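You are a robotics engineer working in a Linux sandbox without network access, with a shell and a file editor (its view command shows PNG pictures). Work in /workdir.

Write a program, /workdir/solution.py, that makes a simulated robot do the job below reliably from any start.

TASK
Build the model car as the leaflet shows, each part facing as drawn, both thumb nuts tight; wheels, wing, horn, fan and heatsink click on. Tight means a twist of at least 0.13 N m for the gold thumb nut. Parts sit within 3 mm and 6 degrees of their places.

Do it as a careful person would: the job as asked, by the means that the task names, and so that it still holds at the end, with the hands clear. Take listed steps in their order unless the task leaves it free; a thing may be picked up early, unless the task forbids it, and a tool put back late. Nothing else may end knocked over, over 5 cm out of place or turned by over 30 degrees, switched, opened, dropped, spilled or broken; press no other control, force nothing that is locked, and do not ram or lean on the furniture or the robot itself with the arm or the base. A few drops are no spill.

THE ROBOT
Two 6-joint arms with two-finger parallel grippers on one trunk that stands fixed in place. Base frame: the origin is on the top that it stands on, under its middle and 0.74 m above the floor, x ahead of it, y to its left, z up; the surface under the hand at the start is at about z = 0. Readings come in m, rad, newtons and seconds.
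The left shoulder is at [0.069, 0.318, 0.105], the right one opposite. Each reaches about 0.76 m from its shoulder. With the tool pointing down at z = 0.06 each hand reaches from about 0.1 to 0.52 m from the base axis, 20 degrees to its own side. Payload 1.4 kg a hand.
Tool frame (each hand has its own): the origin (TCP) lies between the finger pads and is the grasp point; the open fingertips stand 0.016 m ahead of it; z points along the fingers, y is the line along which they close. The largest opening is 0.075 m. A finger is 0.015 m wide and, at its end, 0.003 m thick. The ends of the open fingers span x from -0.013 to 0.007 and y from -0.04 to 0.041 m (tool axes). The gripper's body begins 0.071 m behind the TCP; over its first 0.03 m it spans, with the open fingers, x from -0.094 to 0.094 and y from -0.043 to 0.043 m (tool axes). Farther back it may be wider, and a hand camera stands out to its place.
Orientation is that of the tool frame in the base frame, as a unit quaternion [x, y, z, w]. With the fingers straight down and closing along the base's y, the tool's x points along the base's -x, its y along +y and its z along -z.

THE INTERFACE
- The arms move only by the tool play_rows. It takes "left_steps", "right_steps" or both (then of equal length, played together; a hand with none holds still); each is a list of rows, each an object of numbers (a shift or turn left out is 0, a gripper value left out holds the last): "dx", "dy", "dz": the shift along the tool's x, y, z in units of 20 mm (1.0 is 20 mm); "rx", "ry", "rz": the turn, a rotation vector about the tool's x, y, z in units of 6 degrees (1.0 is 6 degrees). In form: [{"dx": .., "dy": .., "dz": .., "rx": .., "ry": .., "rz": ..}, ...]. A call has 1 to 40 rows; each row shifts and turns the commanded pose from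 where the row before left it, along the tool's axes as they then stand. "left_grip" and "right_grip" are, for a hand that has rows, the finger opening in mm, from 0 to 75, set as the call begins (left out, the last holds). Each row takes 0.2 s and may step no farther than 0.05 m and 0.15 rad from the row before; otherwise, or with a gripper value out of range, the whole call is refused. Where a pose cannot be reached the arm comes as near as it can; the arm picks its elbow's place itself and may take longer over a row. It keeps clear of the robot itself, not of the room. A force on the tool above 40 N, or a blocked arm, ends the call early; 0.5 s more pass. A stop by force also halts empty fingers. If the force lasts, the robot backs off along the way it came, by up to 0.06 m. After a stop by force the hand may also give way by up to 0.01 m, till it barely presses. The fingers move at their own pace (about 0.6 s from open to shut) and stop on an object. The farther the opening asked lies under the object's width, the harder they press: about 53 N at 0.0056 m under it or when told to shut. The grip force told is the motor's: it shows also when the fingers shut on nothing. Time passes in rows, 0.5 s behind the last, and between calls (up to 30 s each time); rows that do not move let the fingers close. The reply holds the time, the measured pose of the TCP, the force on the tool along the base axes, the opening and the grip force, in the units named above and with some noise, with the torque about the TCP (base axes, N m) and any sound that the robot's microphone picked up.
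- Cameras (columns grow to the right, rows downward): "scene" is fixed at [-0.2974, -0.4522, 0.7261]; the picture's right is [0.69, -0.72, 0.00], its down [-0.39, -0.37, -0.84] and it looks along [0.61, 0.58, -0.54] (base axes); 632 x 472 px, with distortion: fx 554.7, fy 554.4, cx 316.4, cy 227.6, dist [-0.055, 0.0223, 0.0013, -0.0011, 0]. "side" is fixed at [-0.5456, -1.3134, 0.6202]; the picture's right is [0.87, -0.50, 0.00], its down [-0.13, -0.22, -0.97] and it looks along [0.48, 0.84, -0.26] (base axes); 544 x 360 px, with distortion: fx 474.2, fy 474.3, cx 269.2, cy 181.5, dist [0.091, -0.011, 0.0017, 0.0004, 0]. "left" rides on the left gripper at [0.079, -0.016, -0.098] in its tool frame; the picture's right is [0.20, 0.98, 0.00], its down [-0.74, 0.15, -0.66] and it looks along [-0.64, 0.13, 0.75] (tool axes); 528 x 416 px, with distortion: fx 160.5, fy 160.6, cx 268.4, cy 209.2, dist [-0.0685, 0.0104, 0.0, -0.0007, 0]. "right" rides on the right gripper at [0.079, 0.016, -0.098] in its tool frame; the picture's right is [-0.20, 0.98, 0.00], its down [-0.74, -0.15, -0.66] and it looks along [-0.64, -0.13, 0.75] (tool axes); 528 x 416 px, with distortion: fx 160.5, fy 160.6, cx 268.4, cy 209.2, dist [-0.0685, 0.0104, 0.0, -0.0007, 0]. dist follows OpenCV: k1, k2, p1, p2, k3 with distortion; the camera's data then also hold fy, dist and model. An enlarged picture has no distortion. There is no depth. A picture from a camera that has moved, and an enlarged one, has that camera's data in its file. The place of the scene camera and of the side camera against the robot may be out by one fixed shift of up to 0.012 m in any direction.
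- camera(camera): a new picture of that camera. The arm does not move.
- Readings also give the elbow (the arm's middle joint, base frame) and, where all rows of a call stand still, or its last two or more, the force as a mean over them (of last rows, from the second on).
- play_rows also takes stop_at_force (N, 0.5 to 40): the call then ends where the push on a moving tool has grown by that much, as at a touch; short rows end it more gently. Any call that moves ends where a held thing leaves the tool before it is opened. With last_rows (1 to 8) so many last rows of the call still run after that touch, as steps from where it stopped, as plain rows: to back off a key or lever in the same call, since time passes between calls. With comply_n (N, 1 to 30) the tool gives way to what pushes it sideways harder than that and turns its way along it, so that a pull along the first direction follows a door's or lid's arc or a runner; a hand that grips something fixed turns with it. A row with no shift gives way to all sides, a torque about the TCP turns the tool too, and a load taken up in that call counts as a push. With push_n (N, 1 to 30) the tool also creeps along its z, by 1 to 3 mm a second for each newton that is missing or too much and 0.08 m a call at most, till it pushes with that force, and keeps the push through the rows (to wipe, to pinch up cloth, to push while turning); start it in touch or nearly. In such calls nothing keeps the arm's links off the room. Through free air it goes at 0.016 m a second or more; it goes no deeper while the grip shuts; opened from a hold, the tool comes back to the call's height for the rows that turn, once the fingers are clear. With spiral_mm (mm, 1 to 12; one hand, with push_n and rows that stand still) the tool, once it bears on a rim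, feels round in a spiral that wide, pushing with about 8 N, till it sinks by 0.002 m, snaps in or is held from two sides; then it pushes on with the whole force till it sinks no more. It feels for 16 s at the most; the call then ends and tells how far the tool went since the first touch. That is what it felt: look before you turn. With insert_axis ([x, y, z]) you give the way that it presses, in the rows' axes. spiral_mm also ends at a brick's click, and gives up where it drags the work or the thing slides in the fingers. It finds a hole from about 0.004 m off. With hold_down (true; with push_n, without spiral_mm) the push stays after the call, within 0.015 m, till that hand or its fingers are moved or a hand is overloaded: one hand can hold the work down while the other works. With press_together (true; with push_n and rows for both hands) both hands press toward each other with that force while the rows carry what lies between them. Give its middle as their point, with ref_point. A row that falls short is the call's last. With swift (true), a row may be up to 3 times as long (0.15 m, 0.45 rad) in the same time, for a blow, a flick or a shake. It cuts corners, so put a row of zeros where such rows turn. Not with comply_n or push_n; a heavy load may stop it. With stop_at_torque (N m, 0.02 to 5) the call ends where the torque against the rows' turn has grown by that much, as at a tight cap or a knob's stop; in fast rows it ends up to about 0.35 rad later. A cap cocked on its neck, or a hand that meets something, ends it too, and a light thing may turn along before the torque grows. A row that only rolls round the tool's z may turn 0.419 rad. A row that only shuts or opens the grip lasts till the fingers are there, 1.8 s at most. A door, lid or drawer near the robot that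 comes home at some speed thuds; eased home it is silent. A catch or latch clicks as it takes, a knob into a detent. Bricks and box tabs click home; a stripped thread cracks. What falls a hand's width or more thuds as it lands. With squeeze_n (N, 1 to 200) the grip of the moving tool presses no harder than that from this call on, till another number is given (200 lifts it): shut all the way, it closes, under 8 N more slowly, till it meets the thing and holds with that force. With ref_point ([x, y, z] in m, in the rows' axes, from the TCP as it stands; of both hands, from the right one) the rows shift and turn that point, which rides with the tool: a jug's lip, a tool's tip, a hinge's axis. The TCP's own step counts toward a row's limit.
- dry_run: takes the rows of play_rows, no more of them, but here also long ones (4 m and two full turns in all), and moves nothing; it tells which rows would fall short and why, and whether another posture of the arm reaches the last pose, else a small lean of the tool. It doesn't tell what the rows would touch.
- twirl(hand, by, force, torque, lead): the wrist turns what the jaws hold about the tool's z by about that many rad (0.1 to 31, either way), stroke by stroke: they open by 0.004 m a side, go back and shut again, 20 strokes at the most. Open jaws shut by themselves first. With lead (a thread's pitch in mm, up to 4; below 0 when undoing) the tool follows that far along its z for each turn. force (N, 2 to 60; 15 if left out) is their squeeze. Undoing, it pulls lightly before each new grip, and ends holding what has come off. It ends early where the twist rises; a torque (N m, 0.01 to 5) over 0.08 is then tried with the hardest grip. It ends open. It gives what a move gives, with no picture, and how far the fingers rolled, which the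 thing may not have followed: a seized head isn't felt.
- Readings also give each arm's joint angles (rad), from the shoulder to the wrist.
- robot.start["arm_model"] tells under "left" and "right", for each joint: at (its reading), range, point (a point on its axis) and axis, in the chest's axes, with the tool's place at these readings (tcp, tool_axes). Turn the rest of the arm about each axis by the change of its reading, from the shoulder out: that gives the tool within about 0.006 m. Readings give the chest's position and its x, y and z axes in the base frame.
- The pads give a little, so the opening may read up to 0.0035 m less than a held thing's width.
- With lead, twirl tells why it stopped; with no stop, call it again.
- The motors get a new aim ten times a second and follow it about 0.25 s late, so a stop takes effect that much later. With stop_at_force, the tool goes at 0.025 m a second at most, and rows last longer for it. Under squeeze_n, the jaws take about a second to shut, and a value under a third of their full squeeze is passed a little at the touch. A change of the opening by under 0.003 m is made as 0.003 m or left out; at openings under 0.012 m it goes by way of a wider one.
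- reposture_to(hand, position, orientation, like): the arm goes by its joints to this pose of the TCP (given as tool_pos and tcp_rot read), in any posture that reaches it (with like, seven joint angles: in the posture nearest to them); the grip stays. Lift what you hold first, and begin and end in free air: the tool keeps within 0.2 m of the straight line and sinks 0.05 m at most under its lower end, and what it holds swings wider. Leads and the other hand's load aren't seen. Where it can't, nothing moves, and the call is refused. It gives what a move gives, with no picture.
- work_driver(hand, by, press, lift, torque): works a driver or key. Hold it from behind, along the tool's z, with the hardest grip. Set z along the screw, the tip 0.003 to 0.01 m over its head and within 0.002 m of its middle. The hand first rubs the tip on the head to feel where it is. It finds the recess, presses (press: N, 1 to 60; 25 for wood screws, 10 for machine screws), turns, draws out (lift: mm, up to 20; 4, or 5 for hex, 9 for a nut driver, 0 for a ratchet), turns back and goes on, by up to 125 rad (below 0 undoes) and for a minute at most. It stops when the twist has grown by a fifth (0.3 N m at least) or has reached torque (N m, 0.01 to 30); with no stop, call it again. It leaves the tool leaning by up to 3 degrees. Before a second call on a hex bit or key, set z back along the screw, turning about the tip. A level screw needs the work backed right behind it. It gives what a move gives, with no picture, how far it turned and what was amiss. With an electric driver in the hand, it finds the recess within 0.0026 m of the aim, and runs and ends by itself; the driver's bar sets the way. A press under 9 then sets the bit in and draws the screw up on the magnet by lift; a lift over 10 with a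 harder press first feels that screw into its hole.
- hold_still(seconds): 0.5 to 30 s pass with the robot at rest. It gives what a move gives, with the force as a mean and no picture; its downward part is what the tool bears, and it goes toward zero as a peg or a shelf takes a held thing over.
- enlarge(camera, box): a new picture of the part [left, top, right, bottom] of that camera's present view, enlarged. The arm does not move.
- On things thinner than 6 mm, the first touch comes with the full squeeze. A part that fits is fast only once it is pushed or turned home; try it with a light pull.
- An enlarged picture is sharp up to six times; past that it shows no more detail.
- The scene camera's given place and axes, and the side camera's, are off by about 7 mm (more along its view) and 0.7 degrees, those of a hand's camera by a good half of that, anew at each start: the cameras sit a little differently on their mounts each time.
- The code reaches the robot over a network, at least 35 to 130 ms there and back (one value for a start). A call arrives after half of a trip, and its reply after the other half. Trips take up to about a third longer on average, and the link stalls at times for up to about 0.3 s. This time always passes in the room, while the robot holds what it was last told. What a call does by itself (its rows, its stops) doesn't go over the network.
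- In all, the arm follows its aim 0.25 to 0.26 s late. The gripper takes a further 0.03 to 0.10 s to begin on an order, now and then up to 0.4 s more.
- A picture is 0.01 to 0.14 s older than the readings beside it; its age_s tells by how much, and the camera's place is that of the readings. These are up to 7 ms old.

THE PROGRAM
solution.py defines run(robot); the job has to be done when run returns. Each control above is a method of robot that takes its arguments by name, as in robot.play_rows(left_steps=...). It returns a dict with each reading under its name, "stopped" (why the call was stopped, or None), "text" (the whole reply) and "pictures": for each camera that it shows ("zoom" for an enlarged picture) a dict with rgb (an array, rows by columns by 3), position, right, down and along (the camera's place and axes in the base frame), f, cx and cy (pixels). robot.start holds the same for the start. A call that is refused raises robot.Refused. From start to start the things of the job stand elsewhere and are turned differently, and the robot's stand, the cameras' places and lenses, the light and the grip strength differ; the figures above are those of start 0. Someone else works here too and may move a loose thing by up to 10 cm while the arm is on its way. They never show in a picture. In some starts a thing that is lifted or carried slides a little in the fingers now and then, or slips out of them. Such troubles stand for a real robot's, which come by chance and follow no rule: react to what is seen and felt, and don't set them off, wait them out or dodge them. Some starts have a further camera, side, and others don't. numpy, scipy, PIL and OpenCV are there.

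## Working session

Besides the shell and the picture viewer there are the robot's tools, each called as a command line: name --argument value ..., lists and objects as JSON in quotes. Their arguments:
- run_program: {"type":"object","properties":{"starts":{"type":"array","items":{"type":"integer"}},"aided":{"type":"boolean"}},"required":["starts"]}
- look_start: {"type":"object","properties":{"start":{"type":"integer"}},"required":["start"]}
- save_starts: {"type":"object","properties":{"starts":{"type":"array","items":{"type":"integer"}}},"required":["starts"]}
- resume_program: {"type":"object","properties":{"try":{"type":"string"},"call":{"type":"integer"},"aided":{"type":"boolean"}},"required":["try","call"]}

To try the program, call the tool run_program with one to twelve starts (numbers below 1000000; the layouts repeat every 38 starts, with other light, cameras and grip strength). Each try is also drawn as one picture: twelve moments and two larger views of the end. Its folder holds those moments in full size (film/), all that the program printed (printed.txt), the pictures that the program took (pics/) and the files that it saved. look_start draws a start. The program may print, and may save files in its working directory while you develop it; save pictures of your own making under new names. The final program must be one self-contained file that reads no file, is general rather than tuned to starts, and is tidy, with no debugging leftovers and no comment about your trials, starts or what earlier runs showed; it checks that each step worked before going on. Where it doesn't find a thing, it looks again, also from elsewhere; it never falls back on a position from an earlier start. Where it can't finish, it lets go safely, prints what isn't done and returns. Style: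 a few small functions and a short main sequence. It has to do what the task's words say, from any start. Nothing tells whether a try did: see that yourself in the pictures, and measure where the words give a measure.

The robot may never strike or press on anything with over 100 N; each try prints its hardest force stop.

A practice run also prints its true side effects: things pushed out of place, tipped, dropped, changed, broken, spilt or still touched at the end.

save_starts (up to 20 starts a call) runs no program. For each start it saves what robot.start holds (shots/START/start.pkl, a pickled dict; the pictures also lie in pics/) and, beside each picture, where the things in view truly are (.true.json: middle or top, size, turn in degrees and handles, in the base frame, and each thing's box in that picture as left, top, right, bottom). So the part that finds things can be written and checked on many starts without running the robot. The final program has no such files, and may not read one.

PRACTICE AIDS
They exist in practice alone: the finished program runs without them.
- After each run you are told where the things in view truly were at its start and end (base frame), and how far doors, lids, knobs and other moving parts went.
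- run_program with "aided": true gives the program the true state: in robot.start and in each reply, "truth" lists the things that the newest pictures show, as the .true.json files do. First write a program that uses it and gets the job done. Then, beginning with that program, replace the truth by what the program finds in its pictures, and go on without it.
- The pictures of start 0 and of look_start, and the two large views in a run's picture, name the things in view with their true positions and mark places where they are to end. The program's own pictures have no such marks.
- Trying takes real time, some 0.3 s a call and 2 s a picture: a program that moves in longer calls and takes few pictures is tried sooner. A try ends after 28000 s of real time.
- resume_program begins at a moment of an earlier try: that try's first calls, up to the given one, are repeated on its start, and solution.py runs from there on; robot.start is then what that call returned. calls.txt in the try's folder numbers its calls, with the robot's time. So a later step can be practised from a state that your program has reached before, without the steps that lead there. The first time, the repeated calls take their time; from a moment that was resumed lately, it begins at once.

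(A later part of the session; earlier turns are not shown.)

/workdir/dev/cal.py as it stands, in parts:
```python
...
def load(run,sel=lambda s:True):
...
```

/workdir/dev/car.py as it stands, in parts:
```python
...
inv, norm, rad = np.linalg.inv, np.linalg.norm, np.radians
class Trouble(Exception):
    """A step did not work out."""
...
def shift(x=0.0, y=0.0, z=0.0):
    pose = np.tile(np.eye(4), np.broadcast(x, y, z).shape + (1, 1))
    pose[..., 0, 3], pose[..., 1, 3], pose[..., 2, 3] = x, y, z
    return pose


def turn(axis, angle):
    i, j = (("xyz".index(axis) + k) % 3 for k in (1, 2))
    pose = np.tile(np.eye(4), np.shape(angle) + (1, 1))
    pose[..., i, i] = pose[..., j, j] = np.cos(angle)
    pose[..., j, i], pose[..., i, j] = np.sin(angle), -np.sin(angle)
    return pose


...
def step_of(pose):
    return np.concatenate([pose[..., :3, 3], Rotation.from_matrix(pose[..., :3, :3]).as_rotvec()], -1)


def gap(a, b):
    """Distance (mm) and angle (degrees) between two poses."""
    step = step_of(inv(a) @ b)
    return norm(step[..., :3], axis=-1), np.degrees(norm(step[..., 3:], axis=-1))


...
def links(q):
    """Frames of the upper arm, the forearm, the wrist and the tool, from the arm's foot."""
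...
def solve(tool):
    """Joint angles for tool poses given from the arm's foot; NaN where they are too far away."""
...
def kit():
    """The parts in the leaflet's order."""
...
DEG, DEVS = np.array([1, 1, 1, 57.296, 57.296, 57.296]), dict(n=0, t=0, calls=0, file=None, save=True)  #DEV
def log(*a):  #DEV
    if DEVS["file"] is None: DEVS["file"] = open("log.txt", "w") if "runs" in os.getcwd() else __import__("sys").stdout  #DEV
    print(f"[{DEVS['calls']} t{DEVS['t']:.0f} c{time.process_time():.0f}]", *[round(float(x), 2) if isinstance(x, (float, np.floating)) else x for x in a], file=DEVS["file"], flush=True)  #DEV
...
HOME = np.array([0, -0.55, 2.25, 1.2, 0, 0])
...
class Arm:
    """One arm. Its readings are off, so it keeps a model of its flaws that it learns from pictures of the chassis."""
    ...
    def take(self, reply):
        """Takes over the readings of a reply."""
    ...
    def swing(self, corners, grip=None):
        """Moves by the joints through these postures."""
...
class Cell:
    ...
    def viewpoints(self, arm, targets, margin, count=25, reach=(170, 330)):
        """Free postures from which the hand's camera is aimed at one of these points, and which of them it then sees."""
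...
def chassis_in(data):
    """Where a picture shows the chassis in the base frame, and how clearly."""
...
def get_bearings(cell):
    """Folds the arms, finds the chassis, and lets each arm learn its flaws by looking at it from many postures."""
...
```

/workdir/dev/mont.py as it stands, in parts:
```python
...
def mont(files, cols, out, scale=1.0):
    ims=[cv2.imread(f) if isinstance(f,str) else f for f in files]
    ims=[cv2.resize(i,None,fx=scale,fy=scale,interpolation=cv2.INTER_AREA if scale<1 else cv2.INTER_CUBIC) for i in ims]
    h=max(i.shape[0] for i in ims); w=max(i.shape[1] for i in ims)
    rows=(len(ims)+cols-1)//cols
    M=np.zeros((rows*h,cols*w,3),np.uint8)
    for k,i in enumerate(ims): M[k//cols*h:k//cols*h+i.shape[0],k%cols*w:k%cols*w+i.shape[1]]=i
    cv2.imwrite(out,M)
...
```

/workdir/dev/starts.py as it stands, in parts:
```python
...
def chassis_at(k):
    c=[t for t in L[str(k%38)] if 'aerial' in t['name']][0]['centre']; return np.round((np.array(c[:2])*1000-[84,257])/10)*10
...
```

```bash
cd /workdir; cat dev/src/50_arm.py dev/src/60_cell.py; cat dev/build.py solution.py
```

```text
# ---------------------------------------------------------------- the arms

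FINGER = [(16, -1, 7, -0.2, 2.9), (-7.2, -24.5, 6, 0.3, 7.1), (-55.6, -69, 7.8, 3.9, 25.3)]  # z, x from, x to, y from, y to
PALM = box(-44, 0, 104, 118, -86, -56, "skip") + rod(-44, 0, 32, -185, -86, "skip")
WRIST_BALLS = np.array([(-65, 0, 0, 46), (0, 0, -20, 42), (-40, 0, -60, 46), (0, 0, -74, 48)])
FORE_BALLS = np.array([(0, 0, 0, 55), (-35, 0, 45, 55), (-25, 0, 100, 48), (-15, 0, 150, 45), (-8, 0, 200, 45)])
UPPER_BALLS = np.array([(0, 0, 150, 45), (0, 0, 210, 48)])
HOME = np.array([0, -0.55, 2.25, 1.2, 0, 0])
FLAWS = np.r_[25, 12, 12, rad([1, 1, 1.5]), rad([1, 1, 4, 1]), 2.5, 2.5, 3, rad([0.6, 0.6, 1]), rad([0.3, 0.2, 0.3, 0.3])]
SAG, PLAY, JITTER = rad([0.45, 0.05, 0.2, -0.35]), rad(0.12), spread(0.3, 0.3, 0.3, 0.08, 0.08, 0.08)


def fingers(opening, paint="skip"):
    rings = [np.array([(x0, y0, z), (x1, y0, z), (x1, y1, z), (x0, y1, z)]) + (0, opening / 2, 0) for z, x0, x1, y0, y1 in FINGER]
    return [Solid(a * (1, side, 1), b * (1, side, 1), paint) for a, b in zip(rings, rings[1:]) for side in (1, -1)]


def hand_balls():
    """Balls that fill the hand: x, y, z, radius, and how each follows the opening."""
    balls = []
    for z in 14.4, 10, 4, -3, -12, -23, -36, -50:
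        x0, x1, y0, y1 = (np.interp(-z, -np.array(FINGER)[:, 0], np.array(FINGER)[:, k]) for k in range(1, 5))
        radius = (y1 - y0) / 2
        for x in np.linspace(x0 + radius, x1 - radius, 2 + int((x1 - x0) / (3 * radius + 3))):
            balls += [(x, side * (y0 + radius), z, radius + 0.03 * (14 - z), side / 2) for side in (1, -1)]
    balls += [(x, y, -74, 18, 0) for x in (-83, -57, -32, -7) for y in (-32, 0, 32)]
    balls += [(-44, 0, z, 35, 0) for z in (-105, -140)] + [(83, 0, -103, 22, 0), (50, 0, -118, 19, 0), (15, 0, -118, 19, 0)]
    return np.array(balls)


def camera_pose(data):
    pose = shift(*1000 * np.asarray(data["position"]))
    pose[:3, :3] = Rotation.from_matrix(np.c_[data["right"], data["down"], data["along"]]).as_matrix()
    return pose


class Arm:
    """One arm. Its readings are off, so it keeps a model of its flaws that it learns from pictures of the chassis."""

    def __init__(self, robot, name):
        self.robot, self.name, self.sign = robot, name, np.array([-1, 1, 1, 1, -1, -1] if name == "left" else [1] * 6)
        axes = 1000 * (np.array(robot.start["arm_model"][name]["point"]) + robot.start["chest position"])
        self.foot = self.base = shift(*axes[0, :2], axes[1, 2])
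        self.q, self.slack, self.load, self.grasp = np.zeros(6), 0.0, None, None
        self.take(robot.start)
        self.command, self.opening = self.reading, self.width
        self.mount = inv(self.foot @ self.reading) @ camera_pose(robot.start["pictures"][name])
        self.lens = {key: value for key, value in robot.start["pictures"][name].items()}
        self.flaws, self.doubt, self.sightings, self.white = np.zeros(len(FLAWS)), np.diag(FLAWS ** 2), [], None
        self.balls = hand_balls()
        self.balls[-3:, 1] = self.mount[1, 3] * np.array([1, 0.6, 0.3])

    def take(self, reply):
        """Takes over the readings of a reply."""
        angles = (np.array(reply[self.name + "_joint angles"])[[0, 1, 3, 4, 5, 6]] - [0, 0, 0, 0, np.pi / 2, 0]) * self.sign
        self.reading = links(angles)[3]
        self.reading[:3, 3] = 1000 * np.array(reply[self.name + "_tool_pos"]) - self.foot[:3, 3]
        q = solve(self.reading)
        q = q if np.abs(q - angles).max() < 0.004 else angles
        self.slack, self.q = np.clip(self.slack - (q[0] - self.q[0]), -PLAY, PLAY), q
        self.reply, self.width = reply, 1000 * reply[self.name + "_width"]

    # ---- where things truly are

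    @staticmethod
    def errors(q, flaws):
        """True joint angles less their readings: fixed offsets, and the sag under the arm's weight."""
        upper, fore, wrist, tool = links(q)
        elbow, heel, hand = (norm(frame[..., :2, 3], axis=-1) for frame in (fore, wrist @ shift(z=-WRIST), tool @ shift(-44, 0, -90)))
        loads = np.stack([(hand + 0.8 * heel + 0.8 * elbow) / 1000, (hand + 0.8 * heel - 1.8 * elbow) / 500, (hand - heel) / 150,
                          np.sin(q[..., 4])], -1)
        return np.concatenate([0 * q[..., :1], flaws[6:10] + loads * (SAG + flaws[16:]), 0 * q[..., :1]], -1)

    def frames(self, q, flaws=None):
        """The links and the tool in the world, at these readings."""
        flaws = self.flaws if flaws is None else flaws
        *frames, tool = (self.base @ motion(flaws[:6]) @ frame for frame in links(q + self.errors(q, flaws)))
        return *frames, tool @ motion(flaws[10:16])

    def joints(self, tool):
        """The readings at which the tool is truly at these poses; NaN where it can't get."""
        true = solve(inv(self.base @ motion(self.flaws[:6])) @ tool @ inv(motion(self.flaws[10:16])))
        q = true - self.errors(true - np.r_[0, self.flaws[6:10], 0], self.flaws)
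        return np.where(((q > LOWEST + 0.02) & (q < HIGHEST - 0.02)).all(-1, keepdims=True) & (q[..., 2:3] > 0.42), q, np.nan)

    @property
    def posture(self):
        return self.q + [self.slack, 0, 0, 0, 0, 0]

    @property
    def tool(self):
        return self.frames(self.posture)[3]

    def sensitivity(self, q):
        """How each flaw moves the camera, in the world's axes."""
        back = inv(self.frames(q)[3])
        return np.stack([step_of(self.frames(q, self.flaws + 1e-4 * probe)[3] @ back) / 1e-4 for probe in np.eye(len(FLAWS))], -1)

    def camera_doubt(self):
        slopes, to_world = self.sensitivity(self.posture), adjoint(self.tool @ self.mount)
        return slopes @ self.doubt @ slopes.T + to_world @ JITTER @ to_world.T

    def learn(self, camera, told):
        """Adds where a picture shows the camera to be, and fits the flaws to all such pictures."""
        to_world = adjoint(camera)
        self.sightings.append((self.posture, camera, inv(inv(told + 1e-9 * np.eye(6)) + to_world @ JITTER @ to_world.T)))
        postures, cameras, trusts = (np.array(column) for column in zip(*self.sightings))
        slopes = self.sensitivity(postures)
        for round_ in range(4):
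            misses = step_of(cameras @ inv(self.frames(postures)[3] @ self.mount))
            weights = trusts / (1 + np.einsum("ni,nij,nj->n", misses, trusts, misses) / 12 * (round_ > 0))[:, None, None]
            weighted = slopes.swapaxes(1, 2) @ weights
            self.doubt = inv((weighted @ slopes).sum(0) + np.diag(FLAWS ** -2))
            self.flaws = self.flaws + self.doubt @ (np.einsum("nij,nj->i", weighted, misses) - self.flaws / FLAWS ** 2)

    def room(self, q, scene, opening, load=np.zeros((0, 3))):
        """How far each ball of the hand, of its load (points in the tool's frame) and of the arm stays from a scene."""
        upper, fore, wrist, tool = self.frames(q)
        hand = self.balls[:, :3] + np.multiply.outer(opening, np.outer(self.balls[:, 4], (0, 1, 0)))
        groups = [(tool, hand, self.balls[:, 3]), (tool, load, np.full(load.shape[-2], 0.5))]
        groups += [(frame, balls[:, :3], balls[:, 3]) for frame, balls in ((wrist, WRIST_BALLS), (fore, FORE_BALLS), (upper, UPPER_BALLS))]
        centres = np.concatenate([carry(frame, points) for frame, points, _ in groups], -2)
        radii, held = np.concatenate([radii for _, _, radii in groups]), len(self.balls) + load.shape[-2]
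        room = clearance(scene, centres, radii)
        local = carry(inv(upper), centres[..., :held, :])
        local[..., 2] -= np.clip(local[..., 2], 0, UPPER)
        room[..., :held] = np.minimum(room[..., :held], norm(local, axis=-1) - radii[:held] - 45)
        return room

    def bulk(self):
        """The arm as it stands, for the other one to keep away from."""
        upper, fore, wrist, tool = self.frames(self.q)
        return [(Body(box(0, 0, 100, 100, -40, UPPER + 50, "skip")), upper), (Body(box(-20, 0, 130, 100, -50, FORE + 45, "skip")), fore),
                (Body(box(-30, 0, 160, 90, -120, 45, "skip")), wrist), (Body(box(0, 0, 200, 130, -135, 18, "skip")), tool)]

    def hand(self):
        """What the hand hides from its own camera."""
        return Body(fingers(self.width) + PALM), self.tool

    # ---- moving

    def play(self, postures, grip=None, **options):
        """Plays rows through these readings. Tells whether they all ran."""
        poses = links(np.array(postures))[3] if len(postures) else self.command[None]
        if grip is not None:
            self.opening = options[self.name + "_grip"] = float(np.clip(grip, 0, 75))
        for chunk in np.array_split(poses, 1 + (len(poses) - 1) // 40):
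            steps = step_of(inv(np.r_[[self.command], chunk[:-1]]) @ chunk) / np.repeat([20, rad(6)], 3)
            rows = [dict(zip(("dx", "dy", "dz", "rx", "ry", "rz"), map(float, step))) for step in steps]
            self.take(self.robot.play_rows(**{self.name + "_steps": rows}, **options))
            self.command = chunk[-1]
            note_reply(self, options)  #DEV
            if self.reply["stopped"] or "out of reach" in self.reply["text"]:
                self.command = self.reading
                return False
        return True

    def swing(self, corners, grip=None):
        """Moves by the joints through these postures."""
        postures, last = [], solve(self.command)
        for corner in corners:
            samples = links(np.linspace(last, corner, 11))[3]
            far, turned = gap(samples[:-1], samples[1:])
            count = 1 + int(10 * max(far.max() / 32, turned.max() / 7.5))
            postures += [*np.linspace(last, corner, count + 1)[1:], corner]
            last = corner
        if not self.play(postures[:-1], grip):
            raise Trouble(f"the {self.name} arm was stopped on its way")
        self.command = self.command @ motion(0.3 * step_of(inv(self.command) @ self.reading))

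    def line(self, goal, pace):
        """Postures along a straight line to a pose of the tool."""
        start = self.tool
        far, turned = gap(start, goal)
        postures = self.joints(start @ motion(np.linspace(0, step_of(inv(start) @ goal), 2 + int(max(far / pace, turned / 4)))[1:]))
        if np.isnan(postures).any():
            raise Trouble(f"the {self.name} arm can't reach that far")
        return postures

    def slide(self, goal, pace=10.0, **options):
        return self.play(self.line(goal, pace), **options)

    def settle(self, goal, within=0.5, tries=8):
        """Nudges the command till the joints' friction has let the tool come to a pose."""
        for _ in range(tries):
            far, turned = gap(self.tool, goal)
            note_settle(self, goal)  #DEV
            if far < within and turned < 0.6 + within:
                return
            miss = self.line(goal, 100)[-1] - self.posture
            if not self.play([solve(self.command) + 0.8 * np.clip(miss, -0.02, 0.02)]):
                return

    def grip(self, opening, **options):
        self.play([], opening, **options)

    # ---- seeing

    def picture(self, point=None, radius=None):
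        """A picture from the hand; with a point, an enlarged one of the ball round it."""
        camera = self.tool @ self.mount
        if point is None:
            return Picture(self.robot.camera(camera=self.name)["pictures"][self.name], camera)
        wide = Picture(self.lens, camera)
        corners = wide.pixels(point + radius * unit(np.array(list(itertools.product((-1, 0, 1), repeat=3)))))
        zoom = np.clip((wide.size / np.ptp(corners, axis=0)).min(), 1.1, 5)
        corner = np.clip((corners.min(0) + corners.max(0) - wide.size / zoom) / 2, 0, wide.size - wide.size / zoom)
        frame = [int(value) for value in np.r_[corner, corner + wide.size / zoom]]
        return Picture(self.robot.enlarge(camera=self.name, box=frame)["pictures"]["zoom"], camera)

    def find_fingers(self):
        """Corrects the camera's place on the hand by where it sees the open fingers."""
        picture, body = self.picture(carry(self.tool, [(0, 0, -4)])[0], 42), Body(fingers(self.width, "black"))
        backdrop = (Body(box(0, 0, 2000, 2000, 200, 210, "table")), self.tool)
        guesses = [self.tool @ shift(*offset) for offset in [(0, 0, 0), *(5 * np.eye(3)), *(-5 * np.eye(3))]]
        pose, _, share = max((fit(picture, body, guess, spread(5, 5, 5, 1, 1, 1), [backdrop], (4, 2, 1)) for guess in guesses),
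                             key=lambda result: result[2])
        log("fingers", self.name, share, step_of(inv(self.tool) @ pose) * DEG); show("fingers", picture, body, pose, [backdrop])  #DEV
        if share > 0.5:
            self.mount = inv(pose) @ picture.pose
        return share > 0.5


# ---------------------------------------------------------------- the bench as the robot knows it

class Cell:
    def __init__(self, robot):
        self.robot, self.arms, self.parts = robot, [Arm(robot, "left"), Arm(robot, "right")], kit()
        self.random, self.mounts = np.random.default_rng(0), HERE
        self.trunk = Body(rod(0, 0, 58, 0, 65, "skip") + rod(0, 0, 38, 65, 700, "skip") + [
            solid for x, y in (arm.foot[:2, 3] for arm in self.arms)
            for solid in box(x - 35, y, 84, 212, 0, 10, "skip") + box(x - 20, y, 115, 84, 0, 100, "skip")])

    def scene(self, arm, *without):
        """Everything that an arm could run into or that could be in its view, but these parts."""
        other = self.arms[arm is self.arms[0]]
        parts = [(part.body, part.pose) for part in self.parts if part.pose is not None and part not in without and part is not arm.load]
        return [(TABLE, HERE), (CHASSIS, HERE), (RACKS, HERE), (ROOM, HERE), (self.trunk, self.mounts), *other.bulk(), *parts]

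    def view(self, arm, *without):
        """The scene, with the arm's own hand and load."""
        load = [(arm.load.body, arm.tool @ inv(arm.grasp))] if arm.load and arm.load not in without else []
        return self.scene(arm, *without) + [arm.hand()] + load

    def route(self, arm, goal, opening, extra=(), margin=14.0):
        """Postures by which an arm gets to a goal without touching anything."""
        scene = self.scene(arm) + list(extra)
        load = carry(inv(arm.grasp), arm.load.skin) if arm.load else np.zeros((0, 3))
        ends = np.array([arm.q, goal])
        spare, places = arm.room(ends, scene, opening, load), arm.frames(ends)[3]

        def free(path):
            length = sum(gap(*arm.frames(np.array([path[0], path[1]]))[3]) * np.array([1, 3]))
            postures = np.linspace(*path, 3 + int(length / 12))
            far, turned = gap(places[:, None], arm.frames(postures)[3])
            needed = np.minimum((np.minimum(spare, spare.min(1, keepdims=True) + 4)[:, None] - 1 + 0.2 * (far + turned)[..., None]).min(0), margin)
            return (arm.room(postures, scene, opening, load) > needed).all()

        def raised(q):
            lifts = [(0, 0, 0), (-8, 0, 4), (0, -10, 4), (-16, 0, 8), (-20, 12, 4), (-12, -12, 12), (-30, 10, 10), (-40, 25, 0), (-35, 0, 20)]
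            postures = np.clip(q + np.pad(rad(lifts), ((0, 0), (1, 2))), LOWEST + 0.03, HIGHEST - 0.03)
            return [q, *postures[1:], np.r_[q[0], HOME[1:4], q[4:]]]

        starts, goals, checked = raised(arm.q), raised(goal), {}
        for i, j in sorted(itertools.product(range(len(starts)), repeat=2), key=sum):
            legs = {(i, None): (arm.q, starts[i]), (None, j): (goals[j], goal), (i, j): (starts[i], goals[j])}
            if all(checked[key] if key in checked else checked.setdefault(key, free(leg)) for key, leg in legs.items()):
                return [starts[i]] * (i > 0) + [goals[j]] * (j > 0) + [goal]
        raise Trouble(f"no free way for the {arm.name} arm")

    def travel(self, arm, goal, opening=None, extra=()):
        """Takes an arm to a posture, after the other has gone home."""
        other = self.arms[arm is self.arms[0]]
        if np.abs(other.q - HOME).max() > 0.1:
            other.swing(self.route(other, HOME, other.opening))
        width = arm.width if opening is None else max(arm.width, opening)
        arm.swing(self.route(arm, goal, width, extra), opening)

    def sight(self, arm, picture, roughly=False):
        """Sets a picture's pose right by the chassis in it, and lets the arm learn from that."""
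        others, guesses = [entry for entry in self.view(arm) if entry[0] is not CHASSIS], [HERE]
        if roughly:
            eye = picture.pose
            tipped = [eye @ turn("x", angle) @ inv(eye) for angle in rad([0, 3.5, -3.5])[:1 if arm.sightings else 3]]
            guesses += [pose for _, pose in search(picture, CHASSIS, tipped, 20 if arm.sightings else 45, others[:1])]
        doubt = arm.camera_doubt() * 2
        pose, told, share = max((fit(picture, CHASSIS, guess, doubt, others, (3, 2, 1) if roughly else (2, 1)) for guess in guesses),
                                key=lambda result: result[2])
        log("  sight", arm.name, share, "tcp off", step_of(inv(arm.tool) @ inv(pose) @ arm.tool) * DEG)  #DEV
        if roughly or share < 0.45: show("sight", picture, CHASSIS, pose, others)  #DEV
        if share > 0.45:
            picture.pose = inv(pose) @ picture.pose
            arm.learn(picture.pose, told)
        return share > 0.45

    def viewpoints(self, arm, targets, margin, count=25, reach=(170, 330)):
        """Free postures from which the hand's camera is aimed at one of these points, and which of them it then sees."""
        draw, n = self.random.uniform, 1500
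        aims = targets[self.random.integers(len(targets), size=n)]
        heading = np.arctan2(*(aims - arm.base[:3, 3]).T[1::-1])
        tools = turn("z", heading) @ turn("y", rad(draw(115, 195, n))) @ turn("x", rad(draw(-40, 40, n))) @ turn("z", rad(draw(-100, 100, n)))
        cameras = tools @ arm.mount
        rays = unit(np.c_[draw(-0.3, 0.3, n), draw(-0.8, -0.45, n), np.ones(n)]) * draw(*reach, (n, 1))
        tools[:, :3, 3] = aims - cameras[:, :3, 3] - np.einsum("nij,nj->ni", cameras[:, :3, :3], rays)
        postures = arm.joints(tools)
        postures = postures[~np.isnan(postures[:, 0])][:8 * count]
        scene = self.scene(arm)
        postures = postures[arm.room(postures, scene + [UNSEEN], 75).min(1, initial=20) >= margin][:count]
        hand, found = Body(fingers(75) + PALM), []
        for q in postures:
            tool = arm.frames(q)[3]
            found.append((q, visible(Picture(arm.lens, tool @ arm.mount), targets, scene + [(hand, tool)], 1.35 * reach[1])))
        return found


UNSEEN = Body(box(0, 0, 2000, 3000, 0, 42, "skip")), HERE


def visible(picture, points, scene, reach):
    rays = points - picture.pose[:3, 3]
    seen = picture.inside(picture.pixels(points), 18) & (norm(rays, axis=1) < reach) & (unit(rays) @ picture.pose[:3, 2] > 0.45)
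    seen[seen] = cast(scene, picture.pose[:3, 3], rays[seen])[0] > 0.99
    return seen


def chassis_in(data):
    """Where a picture shows the chassis in the base frame, and how clearly."""
    picture, table = Picture(data, camera_pose(data)), [(TABLE, shift(400))]
    guesses = [shift(x, y) for x in (280, 400) for y in range(-240, 601, 120)]
    found = [entry for guess in guesses for entry in search(picture, CHASSIS, [guess], 70, table)]
    fits = [fit(picture, CHASSIS, pose, spread(12, 12, 6, 0.6, 0.6, 2), table, (3, 2, 1)) for _, pose in sorted(found, key=lambda entry: -entry[0])[:3]]
    return max(((share, pose) for pose, _, share in fits), key=lambda entry: entry[0], default=(0, HERE))


def get_bearings(cell):
    """Folds the arms, finds the chassis, and lets each arm learn its flaws by looking at it from many postures."""
    for arm in cell.arms:
        arm.swing([arm.q + rad([0, -9, -3, 0, 0, 0]), np.r_[arm.q[0], HOME[1:]], HOME], 75)
    for camera in cell.robot.start["pictures"]:
        share, pose = chassis_in(cell.robot.camera(camera=camera)["pictures"][camera])
        log("chassis", camera, share, step_of(pose) * DEG)  #DEV
        if share > 0.4:
            break
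    else:
        raise Trouble("the chassis is nowhere to be seen")
    cell.mounts = inv(shift(*pose[:2, 3]) @ turn("z", step_of(pose)[5]))
    for arm in cell.arms:
        arm.base = cell.mounts @ arm.foot
    marks = np.array([(x, y, DECK + 9.0) for x in (-45, 0, 45) for y in range(-180, 181, 45)])
    for arm in cell.arms:
        steady = arm.find_fingers()
        for attempt in range(12):
            views = cell.viewpoints(arm, marks, 19, 25, (170, 330 if norm(arm.base[:2, 3]) < 620 else 450))
            if not views or len(arm.sightings) >= 7:
                break
            q = max(views, key=lambda view: view[1].sum() * min([2.5] + [norm((view[0] - old[0]) * (2, 1, 1, 1, 2, 1)) for old in arm.sightings]))[0]
            cell.travel(arm, q, extra=[UNSEEN])
            steady = steady or arm.find_fingers()
            cell.sight(arm, arm.picture(np.array([0, 0, DECK]), 130), roughly=len(arm.sightings) < 4)
        log("flaws", arm.name, arm.flaws * np.r_[DEG, [57.3] * 4, DEG, [57.3] * 4])  #DEV


import glob,sys
s=''.join(open(f).read() for f in sorted(glob.glob('/workdir/dev/src/*.py'))).rstrip()+'\n'
open('/workdir/dev/car.py','w').write(s)
if '--final' in sys.argv: open('/workdir/solution.py','w').write(''.join(l for l in s.splitlines(True) if '#DEV' not in l))
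import sys; sys.path.insert(0,'/workdir/dev')
from lib0 import *
def err(A,B): return np.r_[(B[:3,3]-A[:3,3])*1000,np.degrees(Rot.from_matrix(B[:3,:3]@A[:3,:3].T).as_rotvec())]
def add(A,e): return pose(Rot.from_rotvec(rad(e[3:])).as_matrix()@A[:3,:3],A[:3,3]+e[:3]/1000)
def run(robot):
    d=Dev(robot); rng=np.random.default_rng(int(d.r['right_tool_pos'][2]*1e5)); out=[]
    h,s='right',-1
    T=d.T(h); T[2,3]+=.02; d.gol(h,T); d.goj(h,down([.27,s*.3,.17],0,15))
    for k in range(35):
        mode=k%7
        G=add(down([.36,s*.22,.16],20,20),rng.normal(size=6)*[8,8,5,3,3,10]); es=[]
        d.gol(h,G); es.append(err(G,d.T(h))); t0=d.r['time_s']
        for i in range(5):
            if mode==0: d.play(h,[G])
            if mode==1: d.play(h,[G]*8)
            if mode==2: d.play(h,[add(d.cmd[h],-es[-1])])
            if mode==3: d.play(h,[add(d.cmd[h],-.6*es[-1])])
            if mode==4: d.play(h,[add(d.cmd[h],-es[-1]*[1,1,1,0,0,0])]*3)
            if mode==5:
                q=ik(h,G); d.play(h,[fk(h,q+rad(a)*np.array([.6,1,-1,1,1,1])) for a in (.8,-.7,.6,-.5,.4,-.3,.2,-.1,0)])
            if mode==6:
                C=add(d.cmd[h],-es[-1]*.7); d.play(h,[add(C,-es[-1]*1.5),C,C])
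            es.append(err(G,d.T(h)))
        out.append((mode,np.array(es),d.r['time_s']-t0))
    pickle.dump(out,open('band.pkl','wb'))
```

View /workdir/start0/pics/000_scene.png

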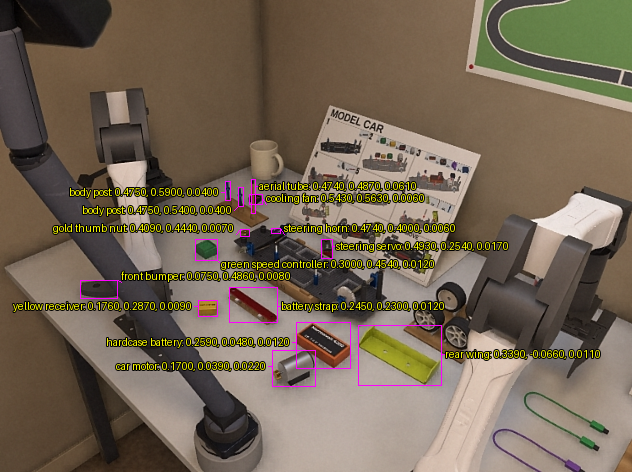

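```bash
cd /workdir; cat dev/mont.py dev/starts.py; ls runs/003_start0/pics/; python3 - <<'E'
import sys; sys.path.insert(0,'dev')
from mont import mont
import cv2,glob
fs=sorted(glob.glob('runs/003_start0/pics/00[1-8]_zoom.png'))
mont([cv2.imread(f) for f in fs],3,'/tmp/leaf.png',1.0)
E
```

```text
import sys, cv2, numpy as np
def mont(files, cols, out, scale=1.0):
    ims=[cv2.imread(f) if isinstance(f,str) else f for f in files]
    ims=[cv2.resize(i,None,fx=scale,fy=scale,interpolation=cv2.INTER_AREA if scale<1 else cv2.INTER_CUBIC) for i in ims]
    h=max(i.shape[0] for i in ims); w=max(i.shape[1] for i in ims)
    rows=(len(ims)+cols-1)//cols
    M=np.zeros((rows*h,cols*w,3),np.uint8)
    for k,i in enumerate(ims): M[k//cols*h:k//cols*h+i.shape[0],k%cols*w:k%cols*w+i.shape[1]]=i
    cv2.imwrite(out,M)
if __name__=='__main__':
    mont(sys.argv[4:],int(sys.argv[2]),sys.argv[1],float(sys.argv[3]))
from cal import *
import json
L=json.load(open('/workdir/dev/layouts.json'))
def chassis_at(k):
    c=[t for t in L[str(k%38)] if 'aerial' in t['name']][0]['centre']; return np.round((np.array(c[:2])*1000-[84,257])/10)*10
def startpic(k,cam):
    s=pickle.load(open(f'/workdir/shots/{k}/start.pkl','rb'))['pictures'].get(cam)
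    if s is None: return None
    T=np.eye(4); T[:3]=np.c_[s['right'],s['down'],s['along'],np.array(s['position'])*1000]
    return Picture(s,shift(*-chassis_at(k),0)@T)
000_left.json
000_left.png
000_right.json
000_right.png
000_scene.json
000_scene.png
000_side.json
000_side.png
001_zoom.json
001_zoom.png
002_zoom.json
002_zoom.png
003_zoom.json
003_zoom.png
004_zoom.json
004_zoom.png
005_zoom.json
005_zoom.png
006_zoom.json
006_zoom.png
007_zoom.json
007_zoom.png
008_zoom.json
008_zoom.png
009_zoom.json
009_zoom.png
010_zoom.json
010_zoom.png
```

View /tmp/leaf.png

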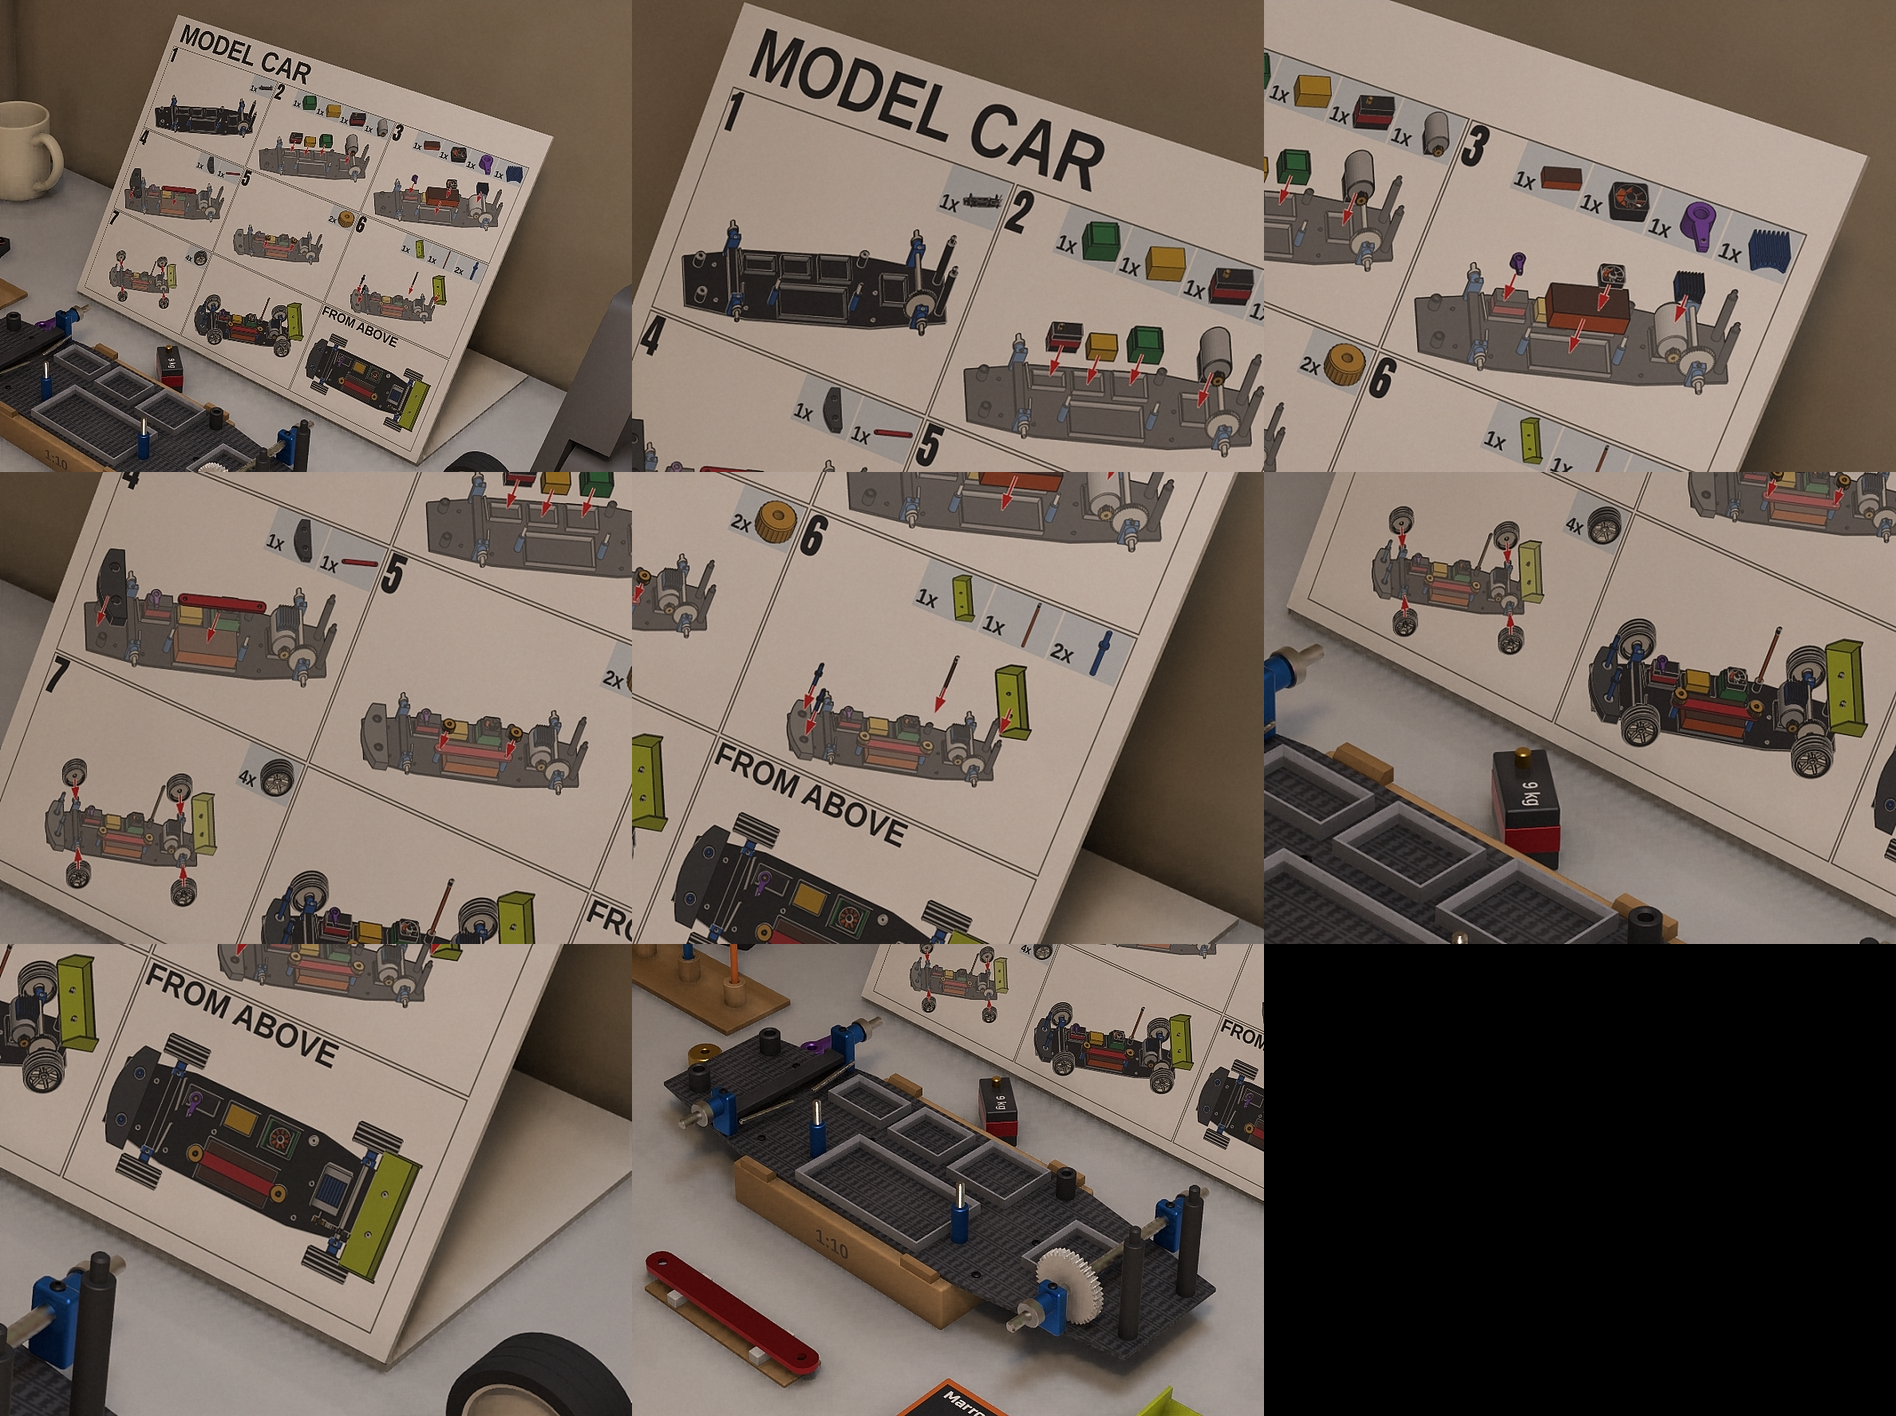

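```bash
cd /workdir; export OMP_NUM_THREADS=1 OPENBLAS_NUM_THREADS=1; python3 dev/build.py; python3 - <<'E'
import sys; sys.path.insert(0,'dev')
from car import *
for r,z,p in [(200,110,160),(220,120,150),(200,100,170),(240,140,140),(230,100,165),(260,160,130)]:
    T=shift(r,0,z)@turn('y',rad(p)); q=solve(T); u,f,w,t=links(q); print(r,z,p,q,f[:3,3],w[:3,3],(t@shift(83,0,-103))[:3,3])
E
cat runs/010_start1/calls.txt | head -5; python3 - <<'E'
import pickle
s=pickle.load(open('/workdir/shots/0/start.pkl','rb'))
print(s.keys()); print(s['text'][:1500]); print({k:(v if k!='rgb' else v.shape) for k,v in s['pictures']['left'].items()})
E
```

```text
200 110 160 [ 0.   -0.35  1.74  1.4  -0.    0.  ] [-71.07   0.   247.8 ] [184.47   0.   281.32] [ 86.78   0.   178.4 ]
220 120 150 [ 0.   -0.43  1.79  1.26 -0.    0.  ] [-89.17   0.   240.37] [174.96   0.   286.02] [ 96.62   0.   167.7 ]
200 100 170 [ 0.   -0.21  1.67  1.5  -0.    0.  ] [-35.46   0.   258.11] [214.45   0.   271.41] [100.38   0.   187.02]
240 140 140 [ 0.   -0.49  1.81  1.12 -0.    0.  ] [-103.22    0.    233.48] [166.81   0.   295.68] [110.21   0.   165.55]
230 100 165 [ 0.   -0.18  1.65  1.41 -0.    0.  ] [-27.6    0.   259.67] [229.46   0.   272.02] [123.17   0.   178.01]
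260 160 130 [ 0.   -0.54  1.85  0.96 -0.    0.  ] [-116.47    0.    225.99] [160.89   0.   300.6 ] [127.75   0.   162.63]
1 1.0 s play_rows
2 2.8 s play_rows
3 3.8 s play_rows
4 5.4 s play_rows
5 5.5 s enlarge
dict_keys(['stopped', 'text', 'time_s', 'left_tool_pos', 'left_tcp_rot', 'left_contact_force', 'left_ft_torque', 'left_width', 'left_grasp_force', 'left_joint angles', 'left_elbow', 'right_tool_pos', 'right_tcp_rot', 'right_contact_force', 'right_ft_torque', 'right_width', 'right_grasp_force', 'right_joint angles', 'right_elbow', 'chest position', 'chest axes', 'pictures', 'arm_model'])
time_s: 0.0
left_tool_pos: [0.1867, 0.6289, 0.0959]
left_tcp_rot: [-0.001, 1.0, 0.008, -0.003]
left_contact_force: [-0.2, -0.1, -0.1]
left_ft_torque: [0.03, 0.0, 0.01]
left_width: 0.075
left_grasp_force: 0.0
left_joint angles: [-1.086, 0.374, 0.0, 1.497, 1.26, 1.585, -1.084]
left_elbow: [0.114, 0.4032, 0.351]
right_tool_pos: [0.3981, -0.2964, 0.1195]
right_tcp_rot: [0.001, 1.0, 0.004, -0.016]
right_contact_force: [1.1, 0.2, 0.5]
right_ft_torque: [0.01, 0.02, 0.01]
right_width: 0.075
right_grasp_force: 0.1
right_joint angles: [0.007, 0.463, 0.0, 1.281, 1.429, 1.564, 0.009]
right_elbow: [0.1981, -0.2991, 0.3411]
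chest position: [0.0001, 0.0001, 0.1049]
chest axes: [[1.0, 0.0, 0.0], [0.0, 1.0, 0.0], [0.0, 0.0, 1.0]]
{'position': array([0.1088, 0.6117, 0.1946]), 'right': array([-0.2028,  0.979 ,  0.0166]), 'down': array([0.7436, 0.143 , 0.653 ]), 'along': array([ 0.637 ,  0.1448, -0.7571]), 'f': 160.5, 'cx': 268.4, 'cy': 209.2, 'fy': 160.6, 'dist': array([-0.0685,  0.0104,  0.    , -0.0007,  0.    ]), 'model': 'radial', 'age_s': 0.128, 'rgb': (416, 528, 3)}
```

```bash
cd /workdir; export OMP_NUM_THREADS=1 OPENBLAS_NUM_THREADS=1; python3 - <<'E'
import re
p='dev/src/50_arm.py'; s=open(p).read()
s=s.replace("HOME = np.array([0, -0.55, 2.25, 1.2, 0, 0])","HOME = np.array([0, -0.6, 1.3, 1.15, 0, 0])")
open(p,'w').write(s)
p='dev/src/60_cell.py'; s=open(p).read()
a=s.index('    for arm in cell.arms:\n        arm.swing([arm.q + rad'); b=s.index('    cell.mounts = inv(')
s=s[:a]+'''    share, pose = chassis_in(cell.robot.start["pictures"]["scene"])
    for arm in cell.arms:
        arm.swing([arm.q + rad([0, -12, -2, 0, 0, 0]), np.r_[arm.q[0], HOME[1:]], HOME], 75)
    for camera in cell.robot.start["pictures"]:
        if share < 0.33:
            share, pose = chassis_in(cell.robot.camera(camera=camera)["pictures"][camera])
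    log("chassis", share, step_of(pose) * DEG)  #DEV
    if share < 0.33:
        raise Trouble("the chassis is nowhere to be seen")
'''+s[b:]
s=s.replace('''cell.viewpoints(arm, marks, 19, 25, (170, 330 if norm(arm.base[:2, 3]) < 620 else 450))''','''cell.viewpoints(arm, marks, 19, 25, (170 if arm.sightings else 260, 330 if norm(arm.base[:2, 3]) < 620 else 450))''')
open(p,'w').write(s)
E
cat > dev/devrun.py <<'E'
"""Dev harness: counts calls, saves and restores checkpoints."""
import sys, pickle, traceback, os
sys.path.insert(0,'/workdir/dev')
import car
from car import *
class Proxy:
    def __init__(s, robot): s._r=robot; s.start=robot.start; s.Refused=robot.Refused
    def __getattr__(s, k):
        if k.startswith('_'): raise AttributeError(k)
        f=getattr(s._r,k)
        def g(**a):
            DEVS['calls']+=1
            return f(**a)
        return g
    def __reduce__(s): return (type(None),())
def resume(robot, run, call):
    import glob
    f=glob.glob(f'/workdir/runs/{run}/ck{call:04d}_*.pkl')[0]
    cell=pickle.load(open(f,'rb')); cell.robot=Proxy(robot); DEVS['calls']=call
    new=kit()
    for p,n in zip(cell.parts,new):
        for k,v in n.__dict__.items():
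            if k not in p.__dict__ or k in ('body','seat','entry','push','grasps','widths','depths','skin','folds','tints','slot'): setattr(p,k,v)
    for a in cell.arms:
        a.robot=cell.robot; old=a.tool; a.take(robot.start); log('resumed',a.name,gap(old,a.tool))
    return cell
def guard(f,*a):
    try: return f(*a)
    except Exception: log('CRASH',traceback.format_exc())
E
cat >> dev/src/45_dev.py <<'E'
def checkpoint(cell, tag):  #DEV
    if DEVS["save"]: pickle.dump(cell, open(f"ck{DEVS['calls']:04d}_{tag}.pkl".replace(" ", "_"), "wb"))  #DEV
E
cat > solution.py <<'E'
import sys; sys.path.insert(0,'/workdir/dev')
from devrun import *
def go(robot):
    cell=Cell(Proxy(robot)); get_bearings(cell); checkpoint(cell,'bearings')
def run(robot): guard(go,robot)
E
python3 dev/build.py; python3 - <<'E'
import sys; sys.path.insert(0,'/workdir/dev')
from starts import *
print({k:tuple(map(int,chassis_at(k))) for k in range(38)})
for k in (0,1,2):
  s=pickle.load(open(f'/workdir/shots/{k}/start.pkl','rb'))
  class R: start=s
  for n in ('left','right'):
    a=Arm(R,n); path=np.r_[np.linspace(a.q,a.q+rad([0,-12,-2,0,0,0]),3),np.linspace(a.q+rad([0,-12,-2,0,0,0]),np.r_[a.q[0],HOME[1:]],7)]
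    t=links(path)[3][:,:3,3]; print(k,n,a.q,norm(t[:,:2],axis=1).round(),t[:,2].round())
E
```

```text
{0: (390, 230), 1: (390, 30), 2: (390, 30), 3: (390, -70), 4: (390, 230), 5: (390, 330), 6: (390, 130), 7: (390, 30), 8: (390, 380), 9: (390, 280), 10: (390, 430), 11: (390, 230), 12: (290, 380), 13: (390, 280), 14: (390, -70), 15: (390, 30), 16: (390, 130), 17: (390, 280), 18: (390, 30), 19: (390, -70), 20: (390, 280), 21: (390, -70), 22: (390, 330), 23: (390, 30), 24: (390, 30), 25: (390, 230), 26: (290, 330), 27: (340, 330), 28: (390, 230), 29: (390, 230), 30: (390, -70), 31: (390, -70), 32: (340, 380), 33: (340, -20), 34: (390, 230), 35: (390, 130), 36: (390, 30), 37: (390, 30)}
0 left [ 1.09  0.37  1.5   1.26 -0.01  1.08] [352. 355. 354. 354. 344. 328. 306. 277. 243. 202.] [ -9.  30.  70.  70. 118. 166. 212. 256. 297. 335.]
0 right [ 0.01  0.46  1.28  1.43 -0.01  0.01] [338. 338. 334. 334. 328. 316. 298. 272. 240. 202.] [ 15.  52.  89.  89. 132. 176. 219. 261. 300. 335.]
1 left [-0.01  0.44  1.34  1.37  0.   -0.01] [337. 339. 336. 336. 331. 319. 300. 274. 241. 202.] [  4.  42.  79.  79. 124. 170. 215. 259. 299. 335.]
1 right [ 0.01  0.46  1.29  1.42 -0.01  0.01] [339. 339. 336. 336. 330. 318. 299. 273. 241. 202.] [ 11.  48.  86.  86. 130. 174. 218. 260. 300. 335.]
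2 left [-0.01  0.45  1.33  1.39  0.   -0.01] [337. 338. 334. 334. 329. 318. 299. 274. 241. 202.] [  7.  44.  82.  82. 126. 171. 216. 259. 299. 335.]
2 right [ 0.01  0.47  1.28  1.43 -0.    0.  ] [339. 339. 335. 335. 329. 317. 298. 273. 240. 202.] [ 14.  51.  88.  88. 132. 176. 219. 261. 300. 335.]
```

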